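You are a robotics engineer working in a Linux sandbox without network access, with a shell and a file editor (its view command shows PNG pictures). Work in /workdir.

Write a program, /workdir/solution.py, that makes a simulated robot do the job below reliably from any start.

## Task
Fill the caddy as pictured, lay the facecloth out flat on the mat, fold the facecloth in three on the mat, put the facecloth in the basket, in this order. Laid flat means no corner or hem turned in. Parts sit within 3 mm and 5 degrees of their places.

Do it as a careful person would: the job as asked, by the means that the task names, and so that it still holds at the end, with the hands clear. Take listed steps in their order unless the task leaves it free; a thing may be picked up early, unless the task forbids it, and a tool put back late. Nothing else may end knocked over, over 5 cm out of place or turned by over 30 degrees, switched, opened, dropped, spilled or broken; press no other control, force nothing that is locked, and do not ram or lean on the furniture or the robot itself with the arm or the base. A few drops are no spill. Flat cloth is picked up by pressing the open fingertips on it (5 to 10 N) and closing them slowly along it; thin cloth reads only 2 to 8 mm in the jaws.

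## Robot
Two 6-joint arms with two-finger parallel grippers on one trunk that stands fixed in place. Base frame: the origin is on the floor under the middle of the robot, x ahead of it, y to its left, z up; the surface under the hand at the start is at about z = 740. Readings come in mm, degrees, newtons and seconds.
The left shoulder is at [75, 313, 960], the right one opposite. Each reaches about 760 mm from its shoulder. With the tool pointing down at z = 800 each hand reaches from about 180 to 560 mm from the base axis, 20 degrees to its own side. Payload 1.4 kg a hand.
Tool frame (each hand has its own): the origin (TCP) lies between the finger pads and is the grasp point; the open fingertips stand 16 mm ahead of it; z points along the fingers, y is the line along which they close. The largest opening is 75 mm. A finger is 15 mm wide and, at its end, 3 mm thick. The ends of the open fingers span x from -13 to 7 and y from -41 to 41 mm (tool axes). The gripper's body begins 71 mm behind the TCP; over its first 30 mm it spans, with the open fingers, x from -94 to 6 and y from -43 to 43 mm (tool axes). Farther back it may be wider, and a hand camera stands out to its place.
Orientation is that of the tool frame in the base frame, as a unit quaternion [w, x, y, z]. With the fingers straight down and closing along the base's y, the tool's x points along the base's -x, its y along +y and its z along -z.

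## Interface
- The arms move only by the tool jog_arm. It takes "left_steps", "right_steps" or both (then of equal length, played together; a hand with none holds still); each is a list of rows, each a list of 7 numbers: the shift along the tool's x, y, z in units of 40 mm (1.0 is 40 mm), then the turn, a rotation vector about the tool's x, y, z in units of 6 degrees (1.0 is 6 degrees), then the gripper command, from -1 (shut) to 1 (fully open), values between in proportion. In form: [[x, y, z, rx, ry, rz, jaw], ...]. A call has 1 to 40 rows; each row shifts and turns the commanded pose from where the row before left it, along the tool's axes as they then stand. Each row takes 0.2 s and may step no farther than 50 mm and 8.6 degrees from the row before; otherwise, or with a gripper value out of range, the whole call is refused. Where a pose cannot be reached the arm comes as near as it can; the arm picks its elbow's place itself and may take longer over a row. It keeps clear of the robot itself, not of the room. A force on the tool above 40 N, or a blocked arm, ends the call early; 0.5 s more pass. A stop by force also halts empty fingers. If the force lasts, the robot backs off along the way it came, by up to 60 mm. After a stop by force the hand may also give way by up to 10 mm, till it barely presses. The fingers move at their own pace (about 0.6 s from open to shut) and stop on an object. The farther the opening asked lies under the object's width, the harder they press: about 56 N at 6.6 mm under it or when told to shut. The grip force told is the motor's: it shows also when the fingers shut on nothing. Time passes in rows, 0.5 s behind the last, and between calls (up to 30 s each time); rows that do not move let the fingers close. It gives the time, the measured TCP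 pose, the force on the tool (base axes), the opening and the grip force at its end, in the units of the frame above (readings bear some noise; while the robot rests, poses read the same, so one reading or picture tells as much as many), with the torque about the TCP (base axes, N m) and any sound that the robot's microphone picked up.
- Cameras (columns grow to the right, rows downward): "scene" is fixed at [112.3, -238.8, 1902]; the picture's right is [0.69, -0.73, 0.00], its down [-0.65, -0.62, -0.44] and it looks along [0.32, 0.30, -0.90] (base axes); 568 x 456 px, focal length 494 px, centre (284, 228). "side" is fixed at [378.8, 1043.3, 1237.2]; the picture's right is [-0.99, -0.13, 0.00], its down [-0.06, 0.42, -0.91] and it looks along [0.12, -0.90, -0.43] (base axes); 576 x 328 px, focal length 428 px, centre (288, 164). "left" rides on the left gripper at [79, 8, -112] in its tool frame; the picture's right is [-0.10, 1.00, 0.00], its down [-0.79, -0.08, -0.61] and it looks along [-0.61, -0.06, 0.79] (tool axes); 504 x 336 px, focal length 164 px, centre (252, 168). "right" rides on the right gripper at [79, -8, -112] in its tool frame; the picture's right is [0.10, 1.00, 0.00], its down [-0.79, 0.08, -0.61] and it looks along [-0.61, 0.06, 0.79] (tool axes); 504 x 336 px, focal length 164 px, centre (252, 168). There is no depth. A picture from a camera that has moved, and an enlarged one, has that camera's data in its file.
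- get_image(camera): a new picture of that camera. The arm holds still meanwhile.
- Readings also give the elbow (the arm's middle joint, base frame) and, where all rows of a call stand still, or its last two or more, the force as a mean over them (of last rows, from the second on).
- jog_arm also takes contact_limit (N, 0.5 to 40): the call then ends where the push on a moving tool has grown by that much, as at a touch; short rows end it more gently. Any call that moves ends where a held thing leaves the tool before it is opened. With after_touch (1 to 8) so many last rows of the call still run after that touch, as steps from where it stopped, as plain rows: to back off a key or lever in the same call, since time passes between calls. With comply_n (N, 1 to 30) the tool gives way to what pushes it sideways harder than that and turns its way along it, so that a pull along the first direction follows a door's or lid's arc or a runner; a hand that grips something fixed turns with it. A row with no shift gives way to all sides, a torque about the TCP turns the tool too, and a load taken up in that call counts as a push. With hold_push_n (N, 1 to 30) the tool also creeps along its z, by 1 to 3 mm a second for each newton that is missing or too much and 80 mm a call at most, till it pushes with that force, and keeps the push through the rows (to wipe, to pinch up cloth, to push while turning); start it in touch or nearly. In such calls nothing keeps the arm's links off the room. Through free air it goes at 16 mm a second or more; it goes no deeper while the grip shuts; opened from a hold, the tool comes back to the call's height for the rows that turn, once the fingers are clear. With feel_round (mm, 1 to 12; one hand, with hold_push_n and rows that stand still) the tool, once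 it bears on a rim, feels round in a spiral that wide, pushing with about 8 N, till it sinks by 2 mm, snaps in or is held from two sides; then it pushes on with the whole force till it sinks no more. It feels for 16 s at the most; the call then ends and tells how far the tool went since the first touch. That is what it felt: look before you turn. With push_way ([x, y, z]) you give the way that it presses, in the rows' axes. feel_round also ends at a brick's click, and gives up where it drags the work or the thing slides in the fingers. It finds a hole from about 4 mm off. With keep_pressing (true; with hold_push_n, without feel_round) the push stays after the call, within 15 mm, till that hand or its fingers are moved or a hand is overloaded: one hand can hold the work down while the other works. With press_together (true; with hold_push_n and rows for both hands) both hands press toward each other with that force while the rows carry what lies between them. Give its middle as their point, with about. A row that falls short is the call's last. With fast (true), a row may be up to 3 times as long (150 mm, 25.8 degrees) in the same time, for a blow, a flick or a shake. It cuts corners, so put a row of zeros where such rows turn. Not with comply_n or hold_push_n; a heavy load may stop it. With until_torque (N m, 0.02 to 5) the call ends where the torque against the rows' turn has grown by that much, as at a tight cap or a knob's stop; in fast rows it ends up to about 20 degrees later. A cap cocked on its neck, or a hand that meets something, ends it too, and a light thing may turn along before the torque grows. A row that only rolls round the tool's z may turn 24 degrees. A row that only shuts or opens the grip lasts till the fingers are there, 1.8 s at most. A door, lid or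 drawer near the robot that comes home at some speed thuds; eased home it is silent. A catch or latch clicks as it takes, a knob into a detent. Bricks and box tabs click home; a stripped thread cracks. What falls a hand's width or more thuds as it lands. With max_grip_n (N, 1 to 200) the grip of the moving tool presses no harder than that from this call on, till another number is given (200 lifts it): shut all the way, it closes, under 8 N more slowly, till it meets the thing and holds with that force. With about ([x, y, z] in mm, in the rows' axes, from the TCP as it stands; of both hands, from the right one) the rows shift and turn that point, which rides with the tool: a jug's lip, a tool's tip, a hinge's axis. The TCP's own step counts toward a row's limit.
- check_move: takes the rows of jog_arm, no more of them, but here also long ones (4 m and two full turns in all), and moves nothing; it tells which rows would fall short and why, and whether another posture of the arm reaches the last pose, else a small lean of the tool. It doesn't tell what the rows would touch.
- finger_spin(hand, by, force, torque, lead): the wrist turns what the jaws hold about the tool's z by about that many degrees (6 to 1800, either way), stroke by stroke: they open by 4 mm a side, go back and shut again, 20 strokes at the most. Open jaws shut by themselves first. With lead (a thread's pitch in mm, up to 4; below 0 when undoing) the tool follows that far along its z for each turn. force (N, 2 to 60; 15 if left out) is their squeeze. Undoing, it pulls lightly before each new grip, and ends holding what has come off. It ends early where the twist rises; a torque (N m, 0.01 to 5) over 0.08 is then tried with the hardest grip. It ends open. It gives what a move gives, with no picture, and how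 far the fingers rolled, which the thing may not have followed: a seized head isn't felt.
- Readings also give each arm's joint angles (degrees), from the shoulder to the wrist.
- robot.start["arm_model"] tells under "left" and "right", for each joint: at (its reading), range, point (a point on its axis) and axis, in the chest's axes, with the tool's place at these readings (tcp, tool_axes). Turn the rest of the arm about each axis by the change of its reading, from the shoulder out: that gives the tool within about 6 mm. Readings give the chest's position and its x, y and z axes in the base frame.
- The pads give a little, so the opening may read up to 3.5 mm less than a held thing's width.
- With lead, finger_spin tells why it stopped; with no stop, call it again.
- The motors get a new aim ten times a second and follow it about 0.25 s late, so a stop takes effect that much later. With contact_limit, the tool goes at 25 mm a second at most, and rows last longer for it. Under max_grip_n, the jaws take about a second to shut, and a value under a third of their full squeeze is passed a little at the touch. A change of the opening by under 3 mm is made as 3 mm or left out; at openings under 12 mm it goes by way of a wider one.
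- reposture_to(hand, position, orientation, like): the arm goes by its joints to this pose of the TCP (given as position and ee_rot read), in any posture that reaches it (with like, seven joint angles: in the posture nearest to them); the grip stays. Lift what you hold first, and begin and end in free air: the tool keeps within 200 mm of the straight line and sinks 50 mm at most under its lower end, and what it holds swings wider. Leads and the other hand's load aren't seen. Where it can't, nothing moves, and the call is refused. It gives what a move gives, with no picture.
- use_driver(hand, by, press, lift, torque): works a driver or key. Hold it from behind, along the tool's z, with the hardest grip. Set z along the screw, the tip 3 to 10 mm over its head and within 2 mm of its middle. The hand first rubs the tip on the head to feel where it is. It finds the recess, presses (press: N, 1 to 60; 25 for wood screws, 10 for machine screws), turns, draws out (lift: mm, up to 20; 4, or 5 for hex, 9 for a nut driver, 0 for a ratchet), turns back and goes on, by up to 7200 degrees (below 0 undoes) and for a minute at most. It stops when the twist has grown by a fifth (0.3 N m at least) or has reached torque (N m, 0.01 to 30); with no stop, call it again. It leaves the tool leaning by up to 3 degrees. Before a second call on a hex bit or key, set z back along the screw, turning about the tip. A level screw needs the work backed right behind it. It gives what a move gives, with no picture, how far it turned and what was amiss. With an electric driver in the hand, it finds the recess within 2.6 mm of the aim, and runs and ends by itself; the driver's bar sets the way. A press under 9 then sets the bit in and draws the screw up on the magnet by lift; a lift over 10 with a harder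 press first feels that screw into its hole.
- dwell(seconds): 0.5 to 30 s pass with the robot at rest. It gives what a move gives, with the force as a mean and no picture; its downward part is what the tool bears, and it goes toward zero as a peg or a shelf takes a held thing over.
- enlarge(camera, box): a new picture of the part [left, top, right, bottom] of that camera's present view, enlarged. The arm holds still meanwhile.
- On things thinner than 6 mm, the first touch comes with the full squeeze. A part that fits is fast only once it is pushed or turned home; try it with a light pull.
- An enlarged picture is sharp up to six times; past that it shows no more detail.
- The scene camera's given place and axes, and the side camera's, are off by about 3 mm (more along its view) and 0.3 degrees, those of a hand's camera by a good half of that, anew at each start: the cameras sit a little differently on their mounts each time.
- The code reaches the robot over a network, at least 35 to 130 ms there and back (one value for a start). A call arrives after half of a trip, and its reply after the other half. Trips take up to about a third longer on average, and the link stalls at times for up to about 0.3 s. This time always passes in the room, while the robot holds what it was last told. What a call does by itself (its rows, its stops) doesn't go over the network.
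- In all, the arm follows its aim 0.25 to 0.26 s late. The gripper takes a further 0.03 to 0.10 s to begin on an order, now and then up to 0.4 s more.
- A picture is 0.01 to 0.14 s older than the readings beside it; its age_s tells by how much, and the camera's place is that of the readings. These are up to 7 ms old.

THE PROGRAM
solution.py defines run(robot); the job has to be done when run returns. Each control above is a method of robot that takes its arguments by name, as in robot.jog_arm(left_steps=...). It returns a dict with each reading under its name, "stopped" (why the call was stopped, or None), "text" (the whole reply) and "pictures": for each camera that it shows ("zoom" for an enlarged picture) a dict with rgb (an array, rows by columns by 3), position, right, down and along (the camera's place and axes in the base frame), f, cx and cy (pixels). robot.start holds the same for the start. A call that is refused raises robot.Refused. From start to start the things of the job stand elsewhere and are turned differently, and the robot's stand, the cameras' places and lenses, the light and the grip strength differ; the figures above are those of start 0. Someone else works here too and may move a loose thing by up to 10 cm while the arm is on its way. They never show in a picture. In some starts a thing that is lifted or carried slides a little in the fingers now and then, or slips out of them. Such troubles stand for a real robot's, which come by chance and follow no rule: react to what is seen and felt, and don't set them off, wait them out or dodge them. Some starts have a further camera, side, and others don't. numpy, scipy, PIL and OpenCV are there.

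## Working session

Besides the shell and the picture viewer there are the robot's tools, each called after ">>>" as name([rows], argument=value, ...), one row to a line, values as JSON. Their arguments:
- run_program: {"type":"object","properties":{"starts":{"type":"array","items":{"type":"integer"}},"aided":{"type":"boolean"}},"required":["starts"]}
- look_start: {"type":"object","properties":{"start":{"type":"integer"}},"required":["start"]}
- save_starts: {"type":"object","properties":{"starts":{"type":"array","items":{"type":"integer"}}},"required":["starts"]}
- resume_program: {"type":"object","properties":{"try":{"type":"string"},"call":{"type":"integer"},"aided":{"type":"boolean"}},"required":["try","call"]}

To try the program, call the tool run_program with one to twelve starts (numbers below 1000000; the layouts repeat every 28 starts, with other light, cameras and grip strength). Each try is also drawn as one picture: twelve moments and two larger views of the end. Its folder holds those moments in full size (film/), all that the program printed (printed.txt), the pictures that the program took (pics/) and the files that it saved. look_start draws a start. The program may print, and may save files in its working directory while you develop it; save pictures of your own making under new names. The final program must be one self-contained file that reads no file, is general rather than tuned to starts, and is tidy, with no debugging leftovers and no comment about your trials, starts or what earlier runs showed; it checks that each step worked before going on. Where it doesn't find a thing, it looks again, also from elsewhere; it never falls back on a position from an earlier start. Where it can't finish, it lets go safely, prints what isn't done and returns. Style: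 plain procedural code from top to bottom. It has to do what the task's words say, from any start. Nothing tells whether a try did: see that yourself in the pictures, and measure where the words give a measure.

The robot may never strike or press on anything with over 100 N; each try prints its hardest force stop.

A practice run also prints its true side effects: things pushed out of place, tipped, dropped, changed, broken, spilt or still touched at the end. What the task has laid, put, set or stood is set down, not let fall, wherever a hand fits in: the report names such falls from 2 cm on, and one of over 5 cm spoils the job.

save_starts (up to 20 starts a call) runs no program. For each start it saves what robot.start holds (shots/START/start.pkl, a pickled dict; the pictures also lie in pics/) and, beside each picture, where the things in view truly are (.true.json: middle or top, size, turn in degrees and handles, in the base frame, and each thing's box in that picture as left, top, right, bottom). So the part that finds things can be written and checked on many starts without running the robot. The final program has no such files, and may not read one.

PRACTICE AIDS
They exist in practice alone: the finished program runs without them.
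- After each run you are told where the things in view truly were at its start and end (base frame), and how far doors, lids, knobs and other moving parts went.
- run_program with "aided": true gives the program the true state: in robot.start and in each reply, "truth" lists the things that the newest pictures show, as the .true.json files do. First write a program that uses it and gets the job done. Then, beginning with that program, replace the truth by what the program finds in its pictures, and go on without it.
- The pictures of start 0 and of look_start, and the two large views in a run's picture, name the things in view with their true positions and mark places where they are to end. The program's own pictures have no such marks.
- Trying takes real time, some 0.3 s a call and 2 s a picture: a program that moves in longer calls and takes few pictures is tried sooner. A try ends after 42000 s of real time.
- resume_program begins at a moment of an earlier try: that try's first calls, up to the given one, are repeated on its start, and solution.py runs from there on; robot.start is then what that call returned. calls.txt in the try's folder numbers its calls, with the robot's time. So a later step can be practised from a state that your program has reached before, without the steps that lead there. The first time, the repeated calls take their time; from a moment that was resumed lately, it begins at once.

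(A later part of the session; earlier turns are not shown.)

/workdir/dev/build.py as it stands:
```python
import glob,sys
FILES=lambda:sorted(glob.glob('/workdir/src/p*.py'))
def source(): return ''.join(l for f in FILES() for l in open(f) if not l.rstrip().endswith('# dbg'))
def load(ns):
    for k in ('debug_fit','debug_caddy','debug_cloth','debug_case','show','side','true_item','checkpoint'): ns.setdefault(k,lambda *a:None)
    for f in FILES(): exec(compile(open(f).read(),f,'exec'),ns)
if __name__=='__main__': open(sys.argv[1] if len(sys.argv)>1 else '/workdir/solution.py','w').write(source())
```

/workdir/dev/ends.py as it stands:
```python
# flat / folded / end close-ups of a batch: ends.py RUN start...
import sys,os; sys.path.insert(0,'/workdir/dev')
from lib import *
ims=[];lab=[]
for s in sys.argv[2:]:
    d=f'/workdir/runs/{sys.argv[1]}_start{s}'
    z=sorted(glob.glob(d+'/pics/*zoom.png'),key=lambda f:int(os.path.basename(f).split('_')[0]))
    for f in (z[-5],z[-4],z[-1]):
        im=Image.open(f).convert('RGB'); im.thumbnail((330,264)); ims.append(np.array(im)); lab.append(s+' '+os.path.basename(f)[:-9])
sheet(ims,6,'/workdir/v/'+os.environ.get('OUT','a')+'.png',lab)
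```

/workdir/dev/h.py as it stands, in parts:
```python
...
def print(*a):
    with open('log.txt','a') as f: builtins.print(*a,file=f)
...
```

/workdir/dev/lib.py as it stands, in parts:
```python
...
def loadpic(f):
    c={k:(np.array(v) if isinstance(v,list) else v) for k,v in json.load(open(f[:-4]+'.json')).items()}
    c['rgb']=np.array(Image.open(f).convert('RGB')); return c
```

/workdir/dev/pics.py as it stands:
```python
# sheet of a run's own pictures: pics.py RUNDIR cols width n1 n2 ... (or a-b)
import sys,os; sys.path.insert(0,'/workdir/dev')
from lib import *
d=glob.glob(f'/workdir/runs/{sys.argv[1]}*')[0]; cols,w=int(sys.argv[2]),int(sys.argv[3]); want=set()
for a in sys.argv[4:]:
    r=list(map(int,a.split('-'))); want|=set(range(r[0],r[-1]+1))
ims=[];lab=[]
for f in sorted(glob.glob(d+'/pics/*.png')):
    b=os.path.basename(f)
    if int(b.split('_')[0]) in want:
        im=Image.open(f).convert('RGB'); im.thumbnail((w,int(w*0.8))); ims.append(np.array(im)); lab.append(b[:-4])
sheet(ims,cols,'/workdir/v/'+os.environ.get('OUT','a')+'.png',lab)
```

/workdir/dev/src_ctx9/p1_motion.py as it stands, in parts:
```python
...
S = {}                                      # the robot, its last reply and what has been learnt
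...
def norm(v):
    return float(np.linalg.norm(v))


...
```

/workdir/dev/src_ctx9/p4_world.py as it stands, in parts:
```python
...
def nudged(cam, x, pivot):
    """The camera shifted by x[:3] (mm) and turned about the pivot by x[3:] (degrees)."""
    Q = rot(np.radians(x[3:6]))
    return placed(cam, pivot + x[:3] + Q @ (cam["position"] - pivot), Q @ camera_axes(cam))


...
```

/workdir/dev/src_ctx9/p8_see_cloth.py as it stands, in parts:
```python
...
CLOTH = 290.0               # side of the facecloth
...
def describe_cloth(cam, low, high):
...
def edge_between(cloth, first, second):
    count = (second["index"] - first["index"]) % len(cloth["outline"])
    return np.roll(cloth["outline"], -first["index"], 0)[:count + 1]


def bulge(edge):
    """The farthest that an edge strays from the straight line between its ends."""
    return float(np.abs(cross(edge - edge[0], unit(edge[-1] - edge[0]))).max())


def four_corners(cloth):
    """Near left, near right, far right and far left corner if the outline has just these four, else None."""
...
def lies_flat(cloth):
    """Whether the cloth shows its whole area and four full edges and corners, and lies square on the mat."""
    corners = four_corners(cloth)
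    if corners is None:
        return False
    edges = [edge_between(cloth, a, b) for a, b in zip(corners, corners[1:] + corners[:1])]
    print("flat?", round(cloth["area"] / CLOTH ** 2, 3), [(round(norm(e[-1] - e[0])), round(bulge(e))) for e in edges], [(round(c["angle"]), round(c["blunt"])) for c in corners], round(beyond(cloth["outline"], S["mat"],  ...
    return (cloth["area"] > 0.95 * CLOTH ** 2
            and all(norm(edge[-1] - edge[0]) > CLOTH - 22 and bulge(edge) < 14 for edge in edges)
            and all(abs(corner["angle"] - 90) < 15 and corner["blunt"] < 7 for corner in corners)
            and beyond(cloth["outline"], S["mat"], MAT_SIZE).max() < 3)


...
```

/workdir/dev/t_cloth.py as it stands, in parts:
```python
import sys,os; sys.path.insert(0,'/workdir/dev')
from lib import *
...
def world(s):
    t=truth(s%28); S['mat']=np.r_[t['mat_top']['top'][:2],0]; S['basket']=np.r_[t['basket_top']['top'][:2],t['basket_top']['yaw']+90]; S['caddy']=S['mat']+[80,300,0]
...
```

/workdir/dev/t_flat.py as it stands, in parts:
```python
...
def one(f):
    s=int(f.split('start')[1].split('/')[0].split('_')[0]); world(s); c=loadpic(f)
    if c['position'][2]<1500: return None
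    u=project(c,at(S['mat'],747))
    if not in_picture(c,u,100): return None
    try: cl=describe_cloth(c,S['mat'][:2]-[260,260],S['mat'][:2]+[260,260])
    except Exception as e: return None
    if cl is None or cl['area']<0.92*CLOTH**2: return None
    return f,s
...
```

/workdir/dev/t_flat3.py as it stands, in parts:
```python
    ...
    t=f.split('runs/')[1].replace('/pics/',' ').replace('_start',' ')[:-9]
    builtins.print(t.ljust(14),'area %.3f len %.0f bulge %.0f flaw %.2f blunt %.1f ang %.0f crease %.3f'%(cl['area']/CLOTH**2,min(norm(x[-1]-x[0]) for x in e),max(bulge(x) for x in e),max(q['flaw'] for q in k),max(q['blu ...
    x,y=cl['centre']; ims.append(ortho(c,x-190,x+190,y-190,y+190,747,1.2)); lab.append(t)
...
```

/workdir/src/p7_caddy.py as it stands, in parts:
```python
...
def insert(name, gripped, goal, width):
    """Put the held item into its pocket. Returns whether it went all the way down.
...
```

View /workdir/v/a.png

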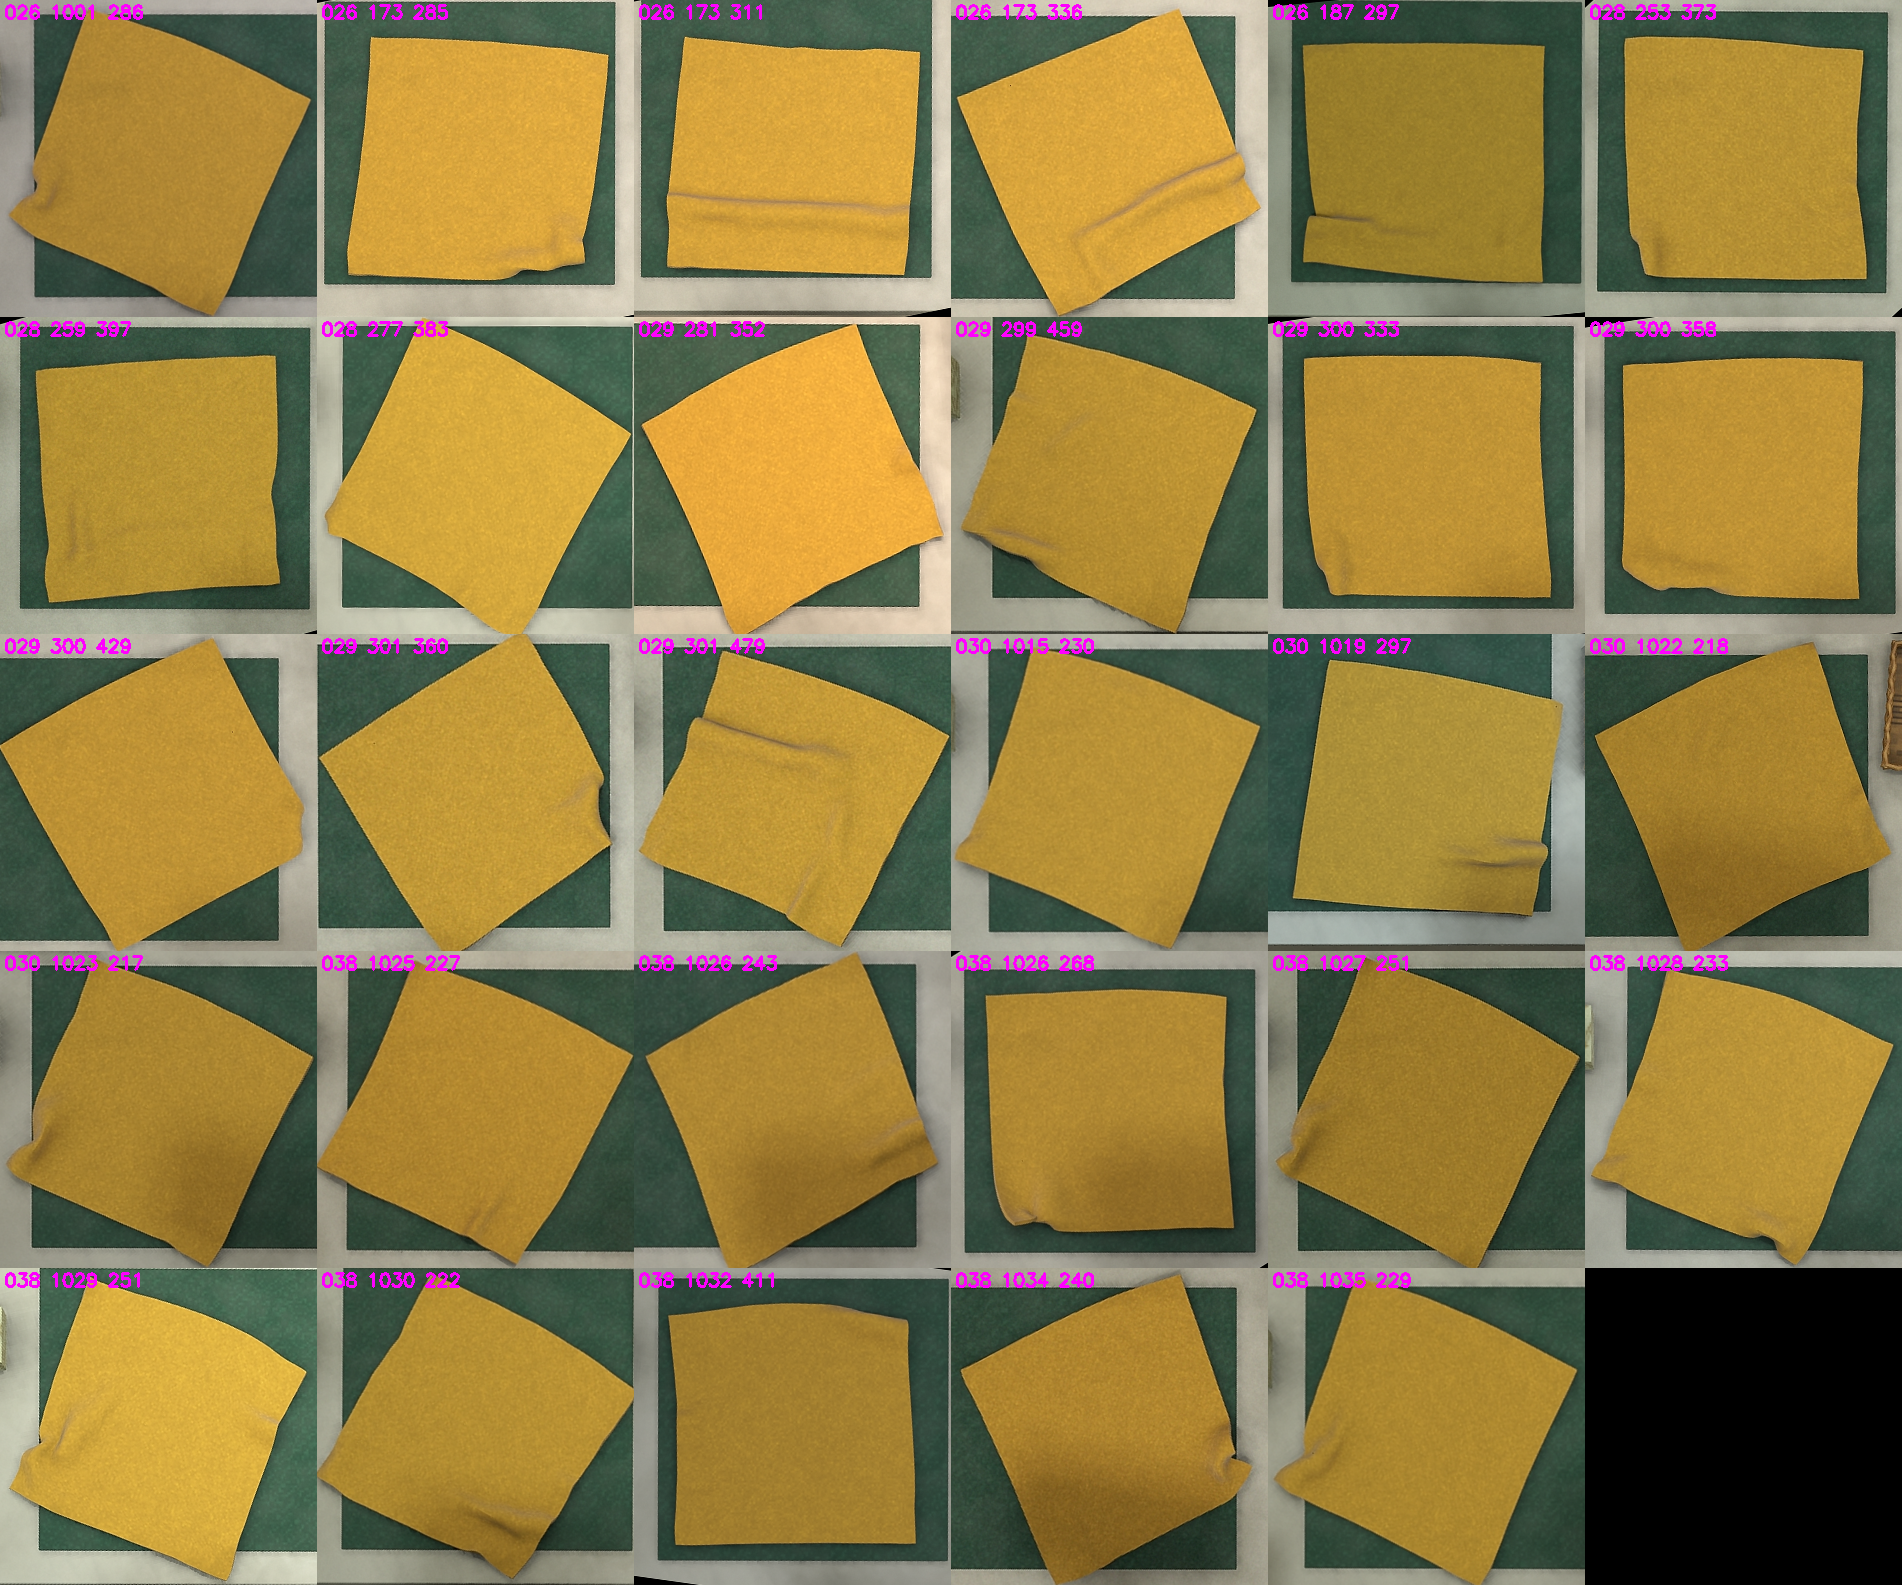

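```bash
cd /workdir && cat > dev/t_flat4.py <<'E'
import sys,os; sys.path.insert(0,'/workdir/dev')
from t_cloth import *
import builtins,t_cloth
rng=np.random.default_rng(0)
f='/workdir/runs/038_start1026/pics/268_zoom.png'; world(1026); c0=loadpic(f)
for i in range(16):
    c=nudged(c0,rng.normal(size=6)*[2,2,5,.2,.2,.2],c0['position'])
    cl=describe_cloth(c,S['mat'][:2]-[260,260]+rng.random(2),S['mat'][:2]+[260,260]); k=four_corners(cl)
    e=[edge_between(cl,a,b) for a,b in zip(k,k[1:]+k[:1])]
    builtins.print('area %.3f len %.0f bulge %.0f flaw %.2f blunt %.1f ang %.0f'%(cl['area']/CLOTH**2,min(norm(x[-1]-x[0]) for x in e),max(bulge(x) for x in e),max(q['flaw'] for q in k),max(q['blunt'] for q in k),max(abs(q['angle']-90) for q in k)),lies_flat(cl))
E
python3 dev/t_flat4.py | grep -v '^flat?'; cat runs/038_start1026/calls.txt | sed -n '/^26[5-9]/p;/^27[0-2]/p' | cut -c1-160
```

```text
area 0.971 len 268 bulge 14 flaw 1.25 blunt 5.5 ang 13 True
area 0.969 len 266 bulge 14 flaw 1.26 blunt 5.4 ang 15 False
area 0.970 len 268 bulge 14 flaw 1.27 blunt 5.3 ang 13 False
area 0.960 len 265 bulge 14 flaw 1.30 blunt 5.6 ang 14 False
area 0.969 len 267 bulge 14 flaw 1.25 blunt 5.2 ang 15 False
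area 0.974 len 268 bulge 14 flaw 1.28 blunt 5.4 ang 15 False
area 0.964 len 267 bulge 14 flaw 1.24 blunt 5.5 ang 14 False
area 0.957 len 266 bulge 14 flaw 1.25 blunt 5.4 ang 14 False
area 0.975 len 269 bulge 14 flaw 1.27 blunt 5.7 ang 13 False
area 0.976 len 268 bulge 14 flaw 1.23 blunt 5.2 ang 14 False
area 0.964 len 267 bulge 14 flaw 1.27 blunt 5.9 ang 12 False
area 0.968 len 267 bulge 14 flaw 1.27 blunt 5.5 ang 14 False
area 0.951 len 267 bulge 13 flaw 1.25 blunt 5.9 ang 11 False
area 0.969 len 266 bulge 15 flaw 1.28 blunt 5.6 ang 15 False
area 0.962 len 266 bulge 14 flaw 1.28 blunt 5.2 ang 15 False
area 0.963 len 267 bulge 14 flaw 1.24 blunt 5.3 ang 14 False
265 399.1 s jog_arm
266 401.2 s jog_arm
267 402.4 s jog_arm
268 403.3 s jog_arm
269 406.5 s jog_arm
270 406.6 s enlarge
271 406.8 s get_image
272 407.0 s enlarge
```

```bash
cd /workdir && python3 - <<'E'
import re,glob
f=glob.glob('src/p8*.py')[0]; s=open(f).read()
a='''            and all(abs(corner["angle"] - 90) < 15 and corner["blunt"] < 7 for corner in corners)
'''
b='''            and all(abs(corner["angle"] - 90) < 15 and corner["blunt"] < 7 and corner["flaw"] < 0.4 for corner in corners)
'''
assert a in s; open(f,'w').write(s.replace(a,b))
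E
python3 dev/t_flat4.py | grep -v '^flat?' | grep -c True
n=$(ls runs/038_start1032/pics/*zoom.png | xargs -n1 basename | sed 's/_zoom.png//' | sort -n | tail -22 | tr '\n' ' '); python3 dev/pics.py 038_start1032 6 320 $n
```

```text
0
```

View /workdir/v/a.png

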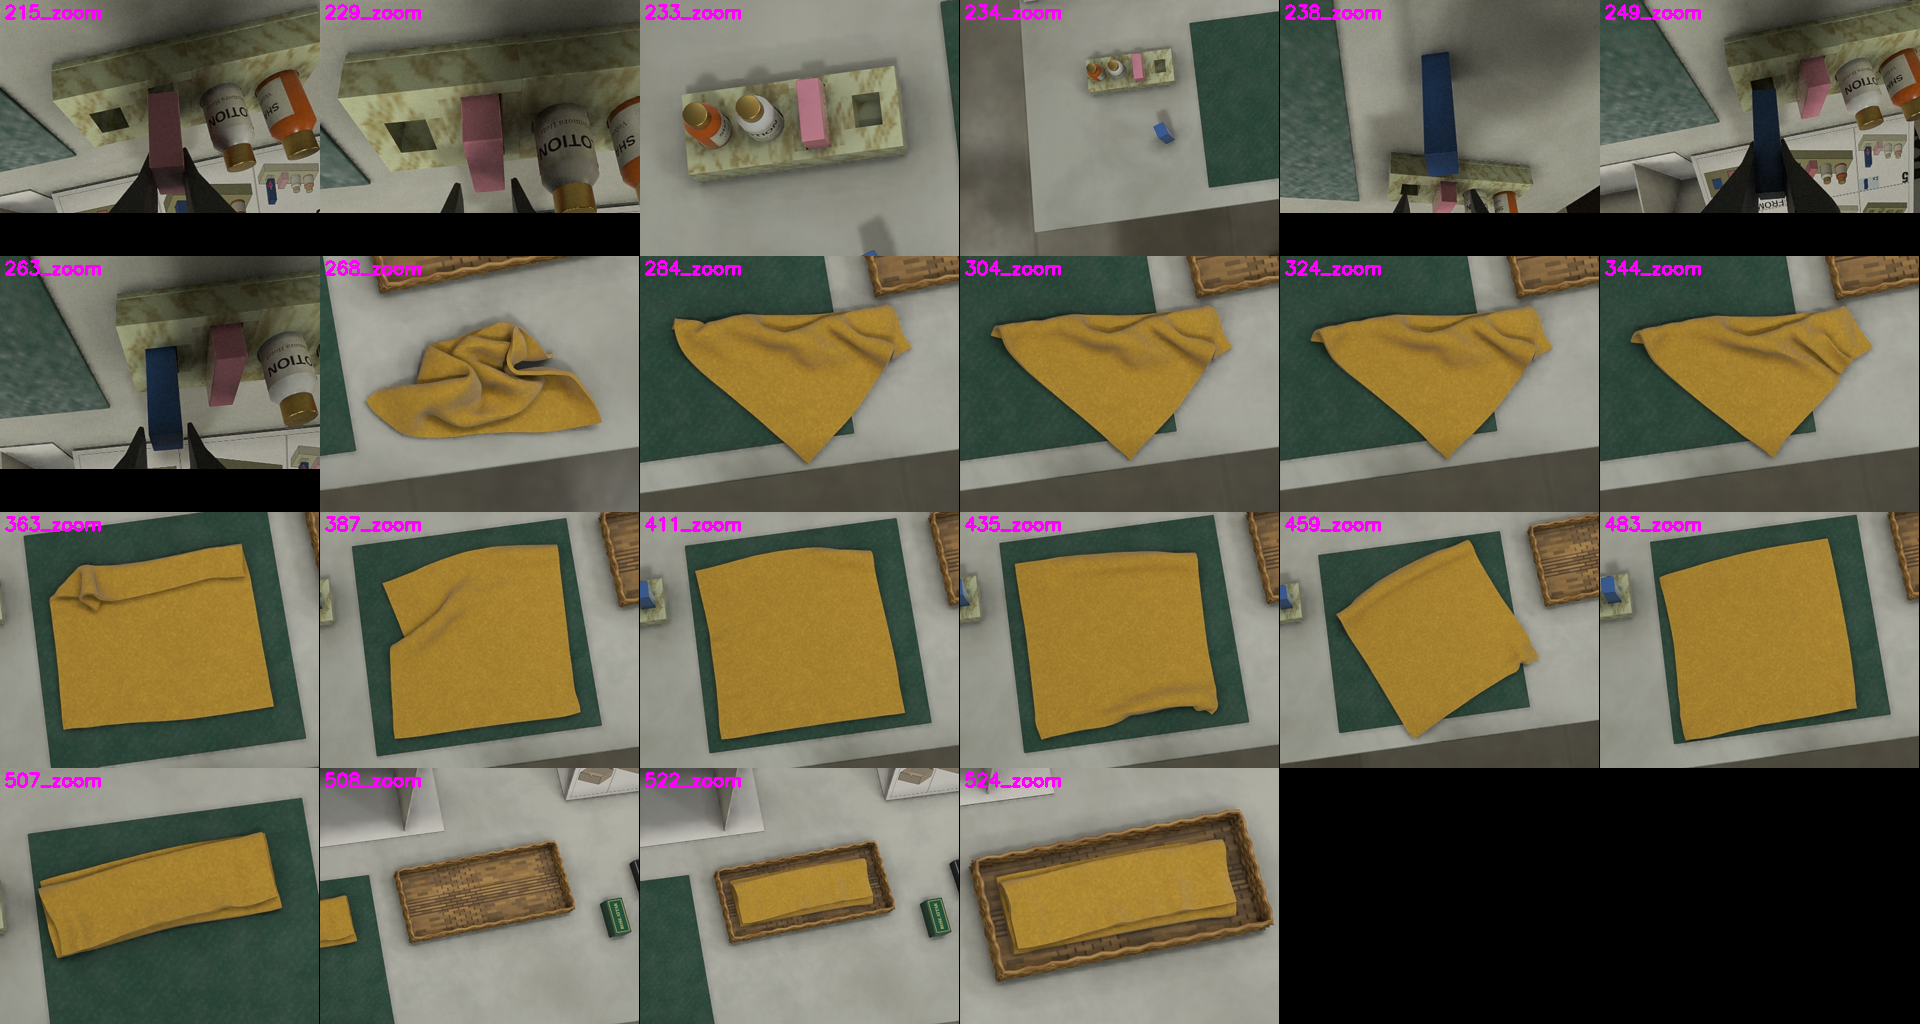

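```bash
cd /workdir && python3 dev/build.py && python3 dev/lint.py && cp solution.py dev/final_v5.py && diff dev/final_v4.py dev/final_v5.py
```

```text
unused globals ['run']
2096 lines; longest 129
1627c1627
<             and all(abs(corner["angle"] - 90) < 15 and corner["blunt"] < 7 for corner in corners)
---
>             and all(abs(corner["angle"] - 90) < 15 and corner["blunt"] < 7 and corner["flaw"] < 0.4 for corner in corners)
```

>>> run_program(starts=[1036,1037,1038,1039,1040,1041,1042,1043,1044,1045,1046,1047])

```text
start 1036: the program ran to its end; ended at 395 s after 283 calls; force stops 0; side effects: none; picture: runs/039_start1036/film.png
truly, at the start (base frame, mm): orange shampoo bottle middle [450.0, 362.0, 778.0], turned -56.0 degrees; white lotion bottle middle [350.0, 527.0, 778.0], turned -179.0 degrees; pink soap pack middle [414.0, 277.0, 764.0], turned -91.0 degrees; blue dental kit middle [365.0, 333.0, 782.0], turned -75.0 degrees; facecloth middle [386.0, -306.0, 758.0], its own corners [[407.0, -306.0, 743.0], [367.0, -394.0, 743.0], [280.0, -412.0, 746.0], [397.0, -166.0, 743.0]], 37% lying open; mat top [470.0, 60.0, 744.0], turned -90.0 degrees; basket top [580.0, -305.0, 744.0], turned -87.0 degrees; basket middle [580.0, -305.0, 756.0], turned -87.0 degrees; onyx caddy middle [550.0, 360.0, 754.0], turned -90.0 degrees
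truly, at the end (base frame, mm): orange shampoo bottle middle [549.0, 422.0, 784.0], turned -63.0 degrees; white lotion bottle middle [549.0, 382.0, 784.0], turned 135.0 degrees; pink soap pack middle [550.0, 340.0, 770.0], turned -90.0 degrees; blue dental kit middle [549.0, 299.0, 788.0], turned -91.0 degrees; facecloth middle [577.0, -306.0, 753.0], its own corners [[529.0, -443.0, 757.0], [532.0, -163.0, 759.0], [626.0, -165.0, 748.0], [635.0, -440.0, 747.0]], 37% lying open; mat top [470.0, 60.0, 744.0], turned -90.0 degrees; basket top [580.0, -305.0, 744.0], turned -87.0 degrees; spectacle case middle [395.0, -685.0, 753.0], turned -4.0 degrees; perfume middle [475.0, -600.0, 753.0], turned 2.0 degrees; mailer left front ear middle [333.0, -879.0, 741.0], turned to -0.0 degrees (shut 90.0, open 0.0); mailer left inner wall middle [423.0, -801.0, 741.0], turned to 0.0 degrees (shut 90.0, open 0.0)
truly, parts that move: mailer left inner wall turns from 90 (shut) to 0 (open) degrees: 0 at the start, 0 to 0 on the way, 0 at the end; mailer left front ear turns from 90 (shut) to 0 (open) degrees: -0 at the start, -0 to -0 on the way, -0 at the end
Done.

start 1037: the program ran to its end; ended at 384 s after 269 calls; force stops 0; side effects: none; picture: runs/039_start1037/film.png
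truly, at the start (base frame, mm): orange shampoo bottle middle [573.0, 252.0, 778.0], turned -89.0 degrees; white lotion bottle middle [465.0, 434.0, 778.0], turned -108.0 degrees; pink soap pack middle [481.0, 322.0, 764.0], turned 171.0 degrees; blue dental kit middle [452.0, 212.0, 782.0], turned -121.0 degrees; facecloth middle [457.0, -395.0, 761.0], its own corners [[470.0, -399.0, 743.0], [448.0, -491.0, 743.0], [401.0, -517.0, 746.0], [426.0, -268.0, 743.0]], 29% lying open; mat top [570.0, -40.0, 744.0], turned -90.0 degrees; basket top [688.0, -441.0, 744.0], turned -89.0 degrees
truly, at the end (base frame, mm): orange shampoo bottle middle [649.0, 322.0, 784.0], turned -89.0 degrees; white lotion bottle middle [649.0, 280.0, 784.0], turned -123.0 degrees; pink soap pack middle [649.0, 240.0, 770.0], turned 91.0 degrees; blue dental kit middle [650.0, 199.0, 788.0], turned -90.0 degrees; facecloth middle [693.0, -453.0, 753.0], its own corners [[755.0, -318.0, 755.0], [723.0, -600.0, 747.0], [622.0, -581.0, 766.0], [650.0, -313.0, 760.0]], 38% lying open; mat top [570.0, -40.0, 744.0], turned -90.0 degrees; basket top [688.0, -441.0, 744.0], turned -89.0 degrees
truly, parts that move: mailer left inner wall turns from 90 (shut) to 0 (open) degrees: 0 at the start, 0 to 0 on the way, 0 at the end; mailer left back ear turns from 90 (shut) to 0 (open) degrees: 0 at the start, 0 to 0 on the way, 0 at the end
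Done.

start 1038: the program ran to its end; ended at 357 s after 253 calls; force stops 0; side effects: none; picture: runs/039_start1038/film.png
truly, at the start (base frame, mm): orange shampoo bottle middle [435.0, 202.0, 778.0], turned 113.0 degrees; white lotion bottle middle [482.0, 260.0, 778.0], turned -6.0 degrees; pink soap pack middle [435.0, 353.0, 764.0], turned -98.0 degrees; blue dental kit middle [356.0, 259.0, 782.0], turned -98.0 degrees; facecloth middle [433.0, -424.0, 760.0], its own corners [[451.0, -426.0, 743.0], [431.0, -518.0, 743.0], [350.0, -536.0, 746.0], [412.0, -295.0, 743.0]], 32% lying open; mat top [470.0, -40.0, 744.0], turned -90.0 degrees; basket top [586.0, -434.0, 744.0], turned -82.0 degrees; onyx caddy middle [550.0, 260.0, 754.0], turned -90.0 degrees
truly, at the end (base frame, mm): orange shampoo bottle middle [549.0, 323.0, 784.0], turned 128.0 degrees; white lotion bottle middle [549.0, 280.0, 784.0], turned -6.0 degrees; pink soap pack middle [549.0, 240.0, 770.0], turned -90.0 degrees; blue dental kit middle [550.0, 199.0, 788.0], turned -91.0 degrees; facecloth middle [591.0, -435.0, 753.0], its own corners [[650.0, -570.0, 752.0], [555.0, -577.0, 762.0], [532.0, -297.0, 760.0], [635.0, -292.0, 747.0]], 36% lying open; mat top [470.0, -40.0, 744.0], turned -90.0 degrees; basket top [586.0, -434.0, 744.0], turned -82.0 degrees; spectacle case middle [395.0, -785.0, 753.0], turned -4.0 degrees; perfume middle [475.0, -700.0, 753.0], turned 2.0 degrees
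Done.

start 1039: the program ran to its end; ended at 361 s after 256 calls; force stops 0; side effects: none; picture: runs/039_start1039/film.png
truly, at the start (base frame, mm): orange shampoo bottle middle [459.0, 168.0, 778.0], turned 37.0 degrees; white lotion bottle middle [309.0, 258.0, 778.0], turned -84.0 degrees; pink soap pack middle [524.0, 387.0, 764.0], turned -178.0 degrees; blue dental kit middle [416.0, 295.0, 782.0], turned -52.0 degrees; facecloth middle [385.0, -406.0, 762.0], its own corners [[390.0, -401.0, 743.0], [404.0, -504.0, 744.0], [407.0, -536.0, 743.0], [311.0, -289.0, 743.0]], 29% lying open; mat top [470.0, -40.0, 744.0], turned -90.0 degrees; basket top [571.0, -462.0, 744.0], turned -94.0 degrees; onyx caddy middle [550.0, 260.0, 754.0], turned -90.0 degrees; basket middle [571.0, -462.0, 756.0], turned -94.0 degrees
truly, at the end (base frame, mm): orange shampoo bottle middle [549.0, 322.0, 784.0], turned 51.0 degrees; white lotion bottle middle [551.0, 281.0, 784.0], turned -69.0 degrees; pink soap pack middle [550.0, 241.0, 770.0], turned 91.0 degrees; blue dental kit middle [549.0, 199.0, 788.0], turned -90.0 degrees; facecloth middle [569.0, -462.0, 753.0], its own corners [[614.0, -603.0, 750.0], [508.0, -594.0, 759.0], [541.0, -316.0, 762.0], [630.0, -326.0, 750.0]], 36% lying open; mat top [470.0, -40.0, 744.0], turned -90.0 degrees; basket top [571.0, -462.0, 744.0], turned -94.0 degrees; spectacle case middle [395.0, -785.0, 753.0], turned -4.0 degrees; perfume middle [475.0, -700.0, 753.0], turned 2.0 degrees
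truly, parts that move: mailer left back ear turns from 90 (shut) to 0 (open) degrees: 0 at the start, 0 to 0 on the way, 0 at the end; mailer left lid wing turns from 90 (shut) to 0 (open) degrees: 0 at the start, 0 to 0 on the way, 0 at the end; mailer left outer wall turns from 90 (shut) to 0 (open) degrees: -0 at the start, -0 to -0 on the way, -0 at the end
Done.

start 1040: the program ran to its end; ended at 462 s after 306 calls; force stops 0; side effects: none; picture: runs/039_start1040/film.png
truly, at the start (base frame, mm): orange shampoo bottle middle [414.0, 233.0, 778.0], turned -97.0 degrees; white lotion bottle middle [334.0, 325.0, 778.0], turned 19.0 degrees; pink soap pack middle [267.0, 381.0, 764.0], turned -25.0 degrees; blue dental kit middle [404.0, 354.0, 782.0], turned -105.0 degrees; facecloth middle [358.0, -360.0, 766.0], its own corners [[361.0, -352.0, 742.0], [385.0, -454.0, 747.0], [410.0, -402.0, 797.0], [290.0, -248.0, 743.0]], 23% lying open; mat top [420.0, 10.0, 744.0], turned -90.0 degrees; basket top [538.0, -372.0, 744.0], turned -81.0 degrees; basket middle [538.0, -372.0, 756.0], turned -81.0 degrees; onyx caddy middle [500.0, 310.0, 754.0], turned -90.0 degrees
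truly, at the end (base frame, mm): orange shampoo bottle middle [500.0, 372.0, 784.0], turned -72.0 degrees; white lotion bottle middle [500.0, 330.0, 784.0], turned 19.0 degrees; pink soap pack middle [499.0, 290.0, 770.0], turned -90.0 degrees; blue dental kit middle [500.0, 249.0, 788.0], turned -91.0 degrees; facecloth middle [544.0, -370.0, 753.0], its own corners [[490.0, -231.0, 763.0], [575.0, -223.0, 747.0], [614.0, -504.0, 747.0], [510.0, -511.0, 760.0]], 37% lying open; mat top [420.0, 10.0, 744.0], turned -90.0 degrees; basket top [538.0, -372.0, 744.0], turned -81.0 degrees; spectacle case middle [345.0, -735.0, 753.0], turned -4.0 degrees; perfume middle [425.0, -650.0, 753.0], turned 2.0 degrees; mailer left inner wall middle [372.0, -851.0, 741.0], turned to 0.0 degrees (shut 90.0, open 0.0); mailer left front ear middle [283.0, -929.0, 741.0], turned to -0.0 degrees (shut 90.0, open 0.0)
truly, parts that move: mailer left inner wall turns from 90 (shut) to 0 (open) degrees: 0 at the start, 0 to 0 on the way, 0 at the end; mailer left front ear turns from 90 (shut) to 0 (open) degrees: -0 at the start, -0 to -0 on the way, -0 at the end
Done.

start 1041: the program ran to its end; ended at 450 s after 301 calls; force stops 0; side effects: none; picture: runs/039_start1041/film.png
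truly, at the start (base frame, mm): orange shampoo bottle middle [470.0, 282.0, 778.0], turned -132.0 degrees; white lotion bottle middle [427.0, 224.0, 778.0], turned -93.0 degrees; pink soap pack middle [518.0, 357.0, 764.0], turned 146.0 degrees; blue dental kit middle [535.0, 215.0, 782.0], turned -71.0 degrees; facecloth middle [453.0, -413.0, 762.0], its own corners [[464.0, -417.0, 743.0], [445.0, -509.0, 751.0], [392.0, -446.0, 788.0], [420.0, -292.0, 743.0]], 25% lying open; mat top [570.0, -40.0, 744.0], turned -90.0 degrees; basket top [665.0, -469.0, 744.0], turned -87.0 degrees
truly, at the end (base frame, mm): orange shampoo bottle middle [649.0, 323.0, 784.0], turned -117.0 degrees; white lotion bottle middle [650.0, 280.0, 784.0], turned -79.0 degrees; pink soap pack middle [649.0, 240.0, 770.0], turned 91.0 degrees; blue dental kit middle [650.0, 199.0, 788.0], turned -90.0 degrees; facecloth middle [676.0, -476.0, 753.0], its own corners [[628.0, -610.0, 764.0], [643.0, -334.0, 767.0], [727.0, -336.0, 751.0], [719.0, -620.0, 747.0]], 36% lying open; mat top [570.0, -40.0, 744.0], turned -90.0 degrees; basket top [665.0, -469.0, 744.0], turned -87.0 degrees
truly, parts that move: mailer left inner wall turns from 90 (shut) to 0 (open) degrees: 0 at the start, 0 to 0 on the way, 0 at the end; mailer left wall top turns from 90 (shut) to 0 (open) degrees: 0 at the start, 0 to 0 on the way, 0 at the end; mailer left back ear turns from 90 (shut) to 0 (open) degrees: 0 at the start, 0 to 0 on the way, 0 at the end; mailer left lid wing turns from 90 (shut) to 0 (open) degrees: 0 at the start, 0 to 0 on the way, 0 at the end
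Done.

start 1042: the program ran to its end; ended at 396 s after 283 calls; force stops 0; side effects: none; picture: runs/039_start1042/film.png
truly, at the start (base frame, mm): orange shampoo bottle middle [548.0, 449.0, 778.0], turned 27.0 degrees; white lotion bottle middle [459.0, 241.0, 778.0], turned 144.0 degrees; pink soap pack middle [389.0, 329.0, 764.0], turned -141.0 degrees; blue dental kit middle [316.0, 238.0, 782.0], turned -71.0 degrees; facecloth middle [356.0, -328.0, 762.0], its own corners [[366.0, -324.0, 742.0], [356.0, -424.0, 743.0], [349.0, -460.0, 744.0], [310.0, -199.0, 743.0]], 29% lying open; mat top [470.0, 10.0, 744.0], turned -90.0 degrees; basket top [565.0, -376.0, 744.0], turned -94.0 degrees; basket middle [565.0, -376.0, 756.0], turned -94.0 degrees; onyx caddy middle [550.0, 310.0, 754.0], turned -90.0 degrees
truly, at the end (base frame, mm): orange shampoo bottle middle [549.0, 371.0, 784.0], turned 21.0 degrees; white lotion bottle middle [549.0, 331.0, 784.0], turned 160.0 degrees; pink soap pack middle [549.0, 290.0, 770.0], turned -90.0 degrees; blue dental kit middle [549.0, 249.0, 788.0], turned -90.0 degrees; facecloth middle [556.0, -374.0, 753.0], its own corners [[504.0, -512.0, 760.0], [517.0, -231.0, 759.0], [613.0, -237.0, 749.0], [606.0, -513.0, 748.0]], 35% lying open; mat top [470.0, 10.0, 744.0], turned -90.0 degrees; basket top [565.0, -376.0, 744.0], turned -94.0 degrees; spectacle case middle [395.0, -735.0, 753.0], turned -4.0 degrees; perfume middle [475.0, -650.0, 753.0], turned 2.0 degrees; mailer left inner wall middle [422.0, -851.0, 741.0], turned to 0.0 degrees (shut 90.0, open 0.0)
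truly, parts that move: mailer left inner wall turns from 90 (shut) to 0 (open) degrees: 0 at the start, 0 to 0 on the way, 0 at the end; mailer left back ear turns from 90 (shut) to 0 (open) degrees: 0 at the start, 0 to 0 on the way, 0 at the end
Done.

start 1043: the program ran to its end; ended at 532 s after 342 calls; force stops 0; side effects: none; picture: runs/039_start1043/film.png
truly, at the start (base frame, mm): orange shampoo bottle middle [465.0, 445.0, 778.0], turned 148.0 degrees; white lotion bottle middle [533.0, 375.0, 778.0], turned -13.0 degrees; pink soap pack middle [470.0, 346.0, 764.0], turned 13.0 degrees; blue dental kit middle [405.0, 302.0, 782.0], turned -63.0 degrees; facecloth middle [467.0, -284.0, 763.0], its own corners [[472.0, -281.0, 742.0], [480.0, -379.0, 743.0], [454.0, -412.0, 744.0], [411.0, -165.0, 743.0]], 27% lying open; mat top [520.0, 60.0, 744.0], turned -90.0 degrees; basket top [637.0, -319.0, 744.0], turned -90.0 degrees
truly, at the end (base frame, mm): orange shampoo bottle middle [597.0, 422.0, 784.0], turned 145.0 degrees; white lotion bottle middle [597.0, 382.0, 784.0], turned -27.0 degrees; pink soap pack middle [598.0, 340.0, 770.0], turned 91.0 degrees; blue dental kit middle [600.0, 299.0, 788.0], turned -89.0 degrees; facecloth middle [634.0, -323.0, 753.0], its own corners [[590.0, -464.0, 768.0], [601.0, -178.0, 769.0], [690.0, -180.0, 747.0], [683.0, -464.0, 749.0]], 37% lying open; mat top [520.0, 60.0, 744.0], turned -90.0 degrees; basket top [637.0, -319.0, 744.0], turned -90.0 degrees; spectacle case middle [445.0, -685.0, 753.0], turned -4.0 degrees; perfume middle [525.0, -600.0, 753.0], turned 2.0 degrees; mailer left front ear middle [383.0, -879.0, 741.0], turned to -0.0 degrees (shut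 90.0, open 0.0)
truly, parts that move: mailer left front ear turns from 90 (shut) to 0 (open) degrees: -0 at the start, -0 to -0 on the way, -0 at the end; mailer left inner wall turns from 90 (shut) to 0 (open) degrees: 0 at the start, 0 to 0 on the way, 0 at the end
Done.

start 1044: the program ran to its end; ended at 381 s after 262 calls; force stops 0; side effects: none; picture: runs/039_start1044/film.png
truly, at the start (base frame, mm): orange shampoo bottle middle [326.0, 221.0, 778.0], turned -160.0 degrees; white lotion bottle middle [445.0, 258.0, 778.0], turned -159.0 degrees; pink soap pack middle [461.0, 409.0, 764.0], turned 87.0 degrees; blue dental kit middle [425.0, 343.0, 782.0], turned -105.0 degrees; facecloth middle [374.0, -340.0, 761.0], its own corners [[389.0, -341.0, 743.0], [353.0, -430.0, 744.0], [288.0, -447.0, 744.0], [357.0, -219.0, 743.0]], 29% lying open; mat top [470.0, 10.0, 744.0], turned -90.0 degrees; basket top [586.0, -400.0, 744.0], turned -92.0 degrees; onyx caddy middle [550.0, 310.0, 754.0], turned -90.0 degrees
truly, at the end (base frame, mm): orange shampoo bottle middle [551.0, 373.0, 784.0], turned -137.0 degrees; white lotion bottle middle [549.0, 330.0, 784.0], turned -158.0 degrees; pink soap pack middle [551.0, 290.0, 770.0], turned 89.0 degrees; blue dental kit middle [549.0, 251.0, 788.0], turned -90.0 degrees; facecloth middle [584.0, -401.0, 753.0], its own corners [[631.0, -540.0, 749.0], [535.0, -541.0, 764.0], [537.0, -260.0, 758.0], [644.0, -263.0, 749.0]], 37% lying open; mat top [470.0, 10.0, 744.0], turned -90.0 degrees; basket top [586.0, -400.0, 744.0], turned -92.0 degrees; spectacle case middle [395.0, -735.0, 753.0], turned -4.0 degrees; perfume middle [475.0, -650.0, 753.0], turned 2.0 degrees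; mailer left inner wall middle [423.0, -851.0, 741.0], turned to 0.0 degrees (shut 90.0, open 0.0); mailer left front ear middle [333.0, -929.0, 741.0], turned to -0.0 degrees (shut 90.0, open 0.0)
truly, parts that move: mailer left inner wall turns from 90 (shut) to 0 (open) degrees: 0 at the start, 0 to 0 on the way, 0 at the end; mailer left front ear turns from 90 (shut) to 0 (open) degrees: -0 at the start, -0 to -0 on the way, -0 at the end; mailer left outer wall turns from 90 (shut) to 0 (open) degrees: -0 at the start, -0 to -0 on the way, -0 at the end
Done.

start 1045: the program ran to its end; ended at 372 s after 263 calls; force stops 0; side effects: none; picture: runs/039_start1045/film.png
truly, at the start (base frame, mm): orange shampoo bottle middle [317.0, 456.0, 778.0], turned -65.0 degrees; white lotion bottle middle [412.0, 360.0, 778.0], turned -5.0 degrees; pink soap pack middle [435.0, 511.0, 764.0], turned -84.0 degrees; blue dental kit middle [346.0, 396.0, 782.0], turned -108.0 degrees; facecloth middle [415.0, -238.0, 765.0], its own corners [[434.0, -234.0, 743.0], [413.0, -321.0, 749.0], [454.0, -268.0, 802.0], [378.0, -113.0, 743.0]], 23% lying open; mat top [470.0, 110.0, 744.0], turned -90.0 degrees; basket top [593.0, -300.0, 744.0], turned -80.0 degrees; onyx caddy middle [550.0, 410.0, 754.0], turned -90.0 degrees
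truly, at the end (base frame, mm): orange shampoo bottle middle [549.0, 471.0, 784.0], turned -70.0 degrees; white lotion bottle middle [550.0, 432.0, 784.0], turned -20.0 degrees; pink soap pack middle [549.0, 390.0, 770.0], turned -90.0 degrees; blue dental kit middle [550.0, 349.0, 788.0], turned -91.0 degrees; facecloth middle [588.0, -314.0, 753.0], its own corners [[664.0, -439.0, 750.0], [569.0, -467.0, 763.0], [512.0, -187.0, 757.0], [622.0, -164.0, 750.0]], 38% lying open; mat top [470.0, 110.0, 744.0], turned -90.0 degrees; basket top [593.0, -300.0, 744.0], turned -80.0 degrees; spectacle case middle [395.0, -635.0, 753.0], turned -4.0 degrees; perfume middle [475.0, -550.0, 753.0], turned 2.0 degrees; mailer left inner wall middle [422.0, -751.0, 741.0], turned to 0.0 degrees (shut 90.0, open 0.0); mailer left wall top middle [422.0, -785.0, 741.0], turned to 0.0 degrees (shut 90.0, open 0.0); mailer left outer wall middle [422.0, -820.0, 741.0], turned to -0.0 degrees (shut 90.0, open 0.0)
truly, parts that move: mailer left outer wall turns from 90 (shut) to 0 (open) degrees: -0 at the start, -0 to -0 on the way, -0 at the end; mailer left front ear turns from 90 (shut) to 0 (open) degrees: -0 at the start, -0 to -0 on the way, -0 at the end; mailer left inner wall turns from 90 (shut) to 0 (open) degrees: 0 at the start, 0 to 0 on the way, 0 at the end; mailer left lid wing turns from 90 (shut) to 0 (open) degrees: 0 at the start, 0 to 0 on the way, 0 at the end; mailer left wall top turns from 90 (shut) to 0 (open) degrees: 0 at the start, 0 to 0 on the way, 0 at the end
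Done.

start 1046: the program ran to its end; ended at 369 s after 265 calls; force stops 0; side effects: none; picture: runs/039_start1046/film.png
truly, at the start (base frame, mm): orange shampoo bottle middle [436.0, 312.0, 778.0], turned -81.0 degrees; white lotion bottle middle [511.0, 362.0, 778.0], turned 28.0 degrees; pink soap pack middle [624.0, 441.0, 764.0], turned 46.0 degrees; blue dental kit middle [412.0, 250.0, 782.0], turned -94.0 degrees; facecloth middle [395.0, -350.0, 761.0], its own corners [[418.0, -336.0, 743.0], [425.0, -442.0, 755.0], [298.0, -463.0, 749.0], [395.0, -217.0, 743.0]], 32% lying open; mat top [520.0, 10.0, 744.0], turned -90.0 degrees; basket top [667.0, -367.0, 744.0], turned -89.0 degrees; onyx caddy middle [600.0, 310.0, 754.0], turned -90.0 degrees
truly, at the end (base frame, mm): orange shampoo bottle middle [599.0, 373.0, 784.0], turned -55.0 degrees; white lotion bottle middle [599.0, 330.0, 784.0], turned 12.0 degrees; pink soap pack middle [599.0, 290.0, 770.0], turned 90.0 degrees; blue dental kit middle [598.0, 249.0, 788.0], turned -90.0 degrees; facecloth middle [668.0, -377.0, 753.0], its own corners [[734.0, -513.0, 749.0], [635.0, -523.0, 765.0], [610.0, -239.0, 761.0], [703.0, -230.0, 747.0]], 37% lying open; mat top [520.0, 10.0, 744.0], turned -90.0 degrees; basket top [667.0, -367.0, 744.0], turned -89.0 degrees; spectacle case middle [445.0, -735.0, 753.0], turned -4.0 degrees; perfume middle [525.0, -650.0, 753.0], turned 2.0 degrees
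Done.

start 1047: the program ran to its end; ended at 371 s after 259 calls; force stops 0; side effects: none; picture: runs/039_start1047/film.png
truly, at the start (base frame, mm): orange shampoo bottle middle [533.0, 408.0, 778.0], turned 8.0 degrees; white lotion bottle middle [392.0, 451.0, 778.0], turned 127.0 degrees; pink soap pack middle [506.0, 479.0, 764.0], turned 87.0 degrees; blue dental kit middle [358.0, 265.0, 782.0], turned -89.0 degrees; facecloth middle [399.0, -287.0, 760.0], its own corners [[425.0, -275.0, 743.0], [418.0, -372.0, 744.0], [336.0, -417.0, 769.0], [385.0, -153.0, 743.0]], 32% lying open; mat top [520.0, 60.0, 744.0], turned -90.0 degrees; basket top [595.0, -327.0, 744.0], turned -90.0 degrees; onyx caddy middle [600.0, 360.0, 754.0], turned -90.0 degrees
truly, at the end (base frame, mm): orange shampoo bottle middle [599.0, 422.0, 784.0], turned 2.0 degrees; white lotion bottle middle [599.0, 381.0, 784.0], turned 97.0 degrees; pink soap pack middle [599.0, 342.0, 770.0], turned 90.0 degrees; blue dental kit middle [599.0, 299.0, 788.0], turned -90.0 degrees; facecloth middle [583.0, -323.0, 753.0], its own corners [[640.0, -456.0, 748.0], [546.0, -465.0, 764.0], [533.0, -183.0, 761.0], [631.0, -179.0, 747.0]], 36% lying open; mat top [520.0, 60.0, 744.0], turned -90.0 degrees; basket top [595.0, -327.0, 744.0], turned -90.0 degrees; spectacle case middle [445.0, -685.0, 753.0], turned -4.0 degrees; perfume middle [525.0, -600.0, 753.0], turned 2.0 degrees
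truly, parts that move: mailer left front ear turns from 90 (shut) to 0 (open) degrees: -0 at the start, -0 to -0 on the way, -0 at the end
Done.
```

```bash
cd /workdir && cmp solution.py dev/final_v5.py && python3 dev/ends.py 039 1036 1037 1038 1039 1040 1041; OUT=b python3 dev/ends.py 039 1042 1043 1044 1045 1046 1047
```

```text
(no output)
```

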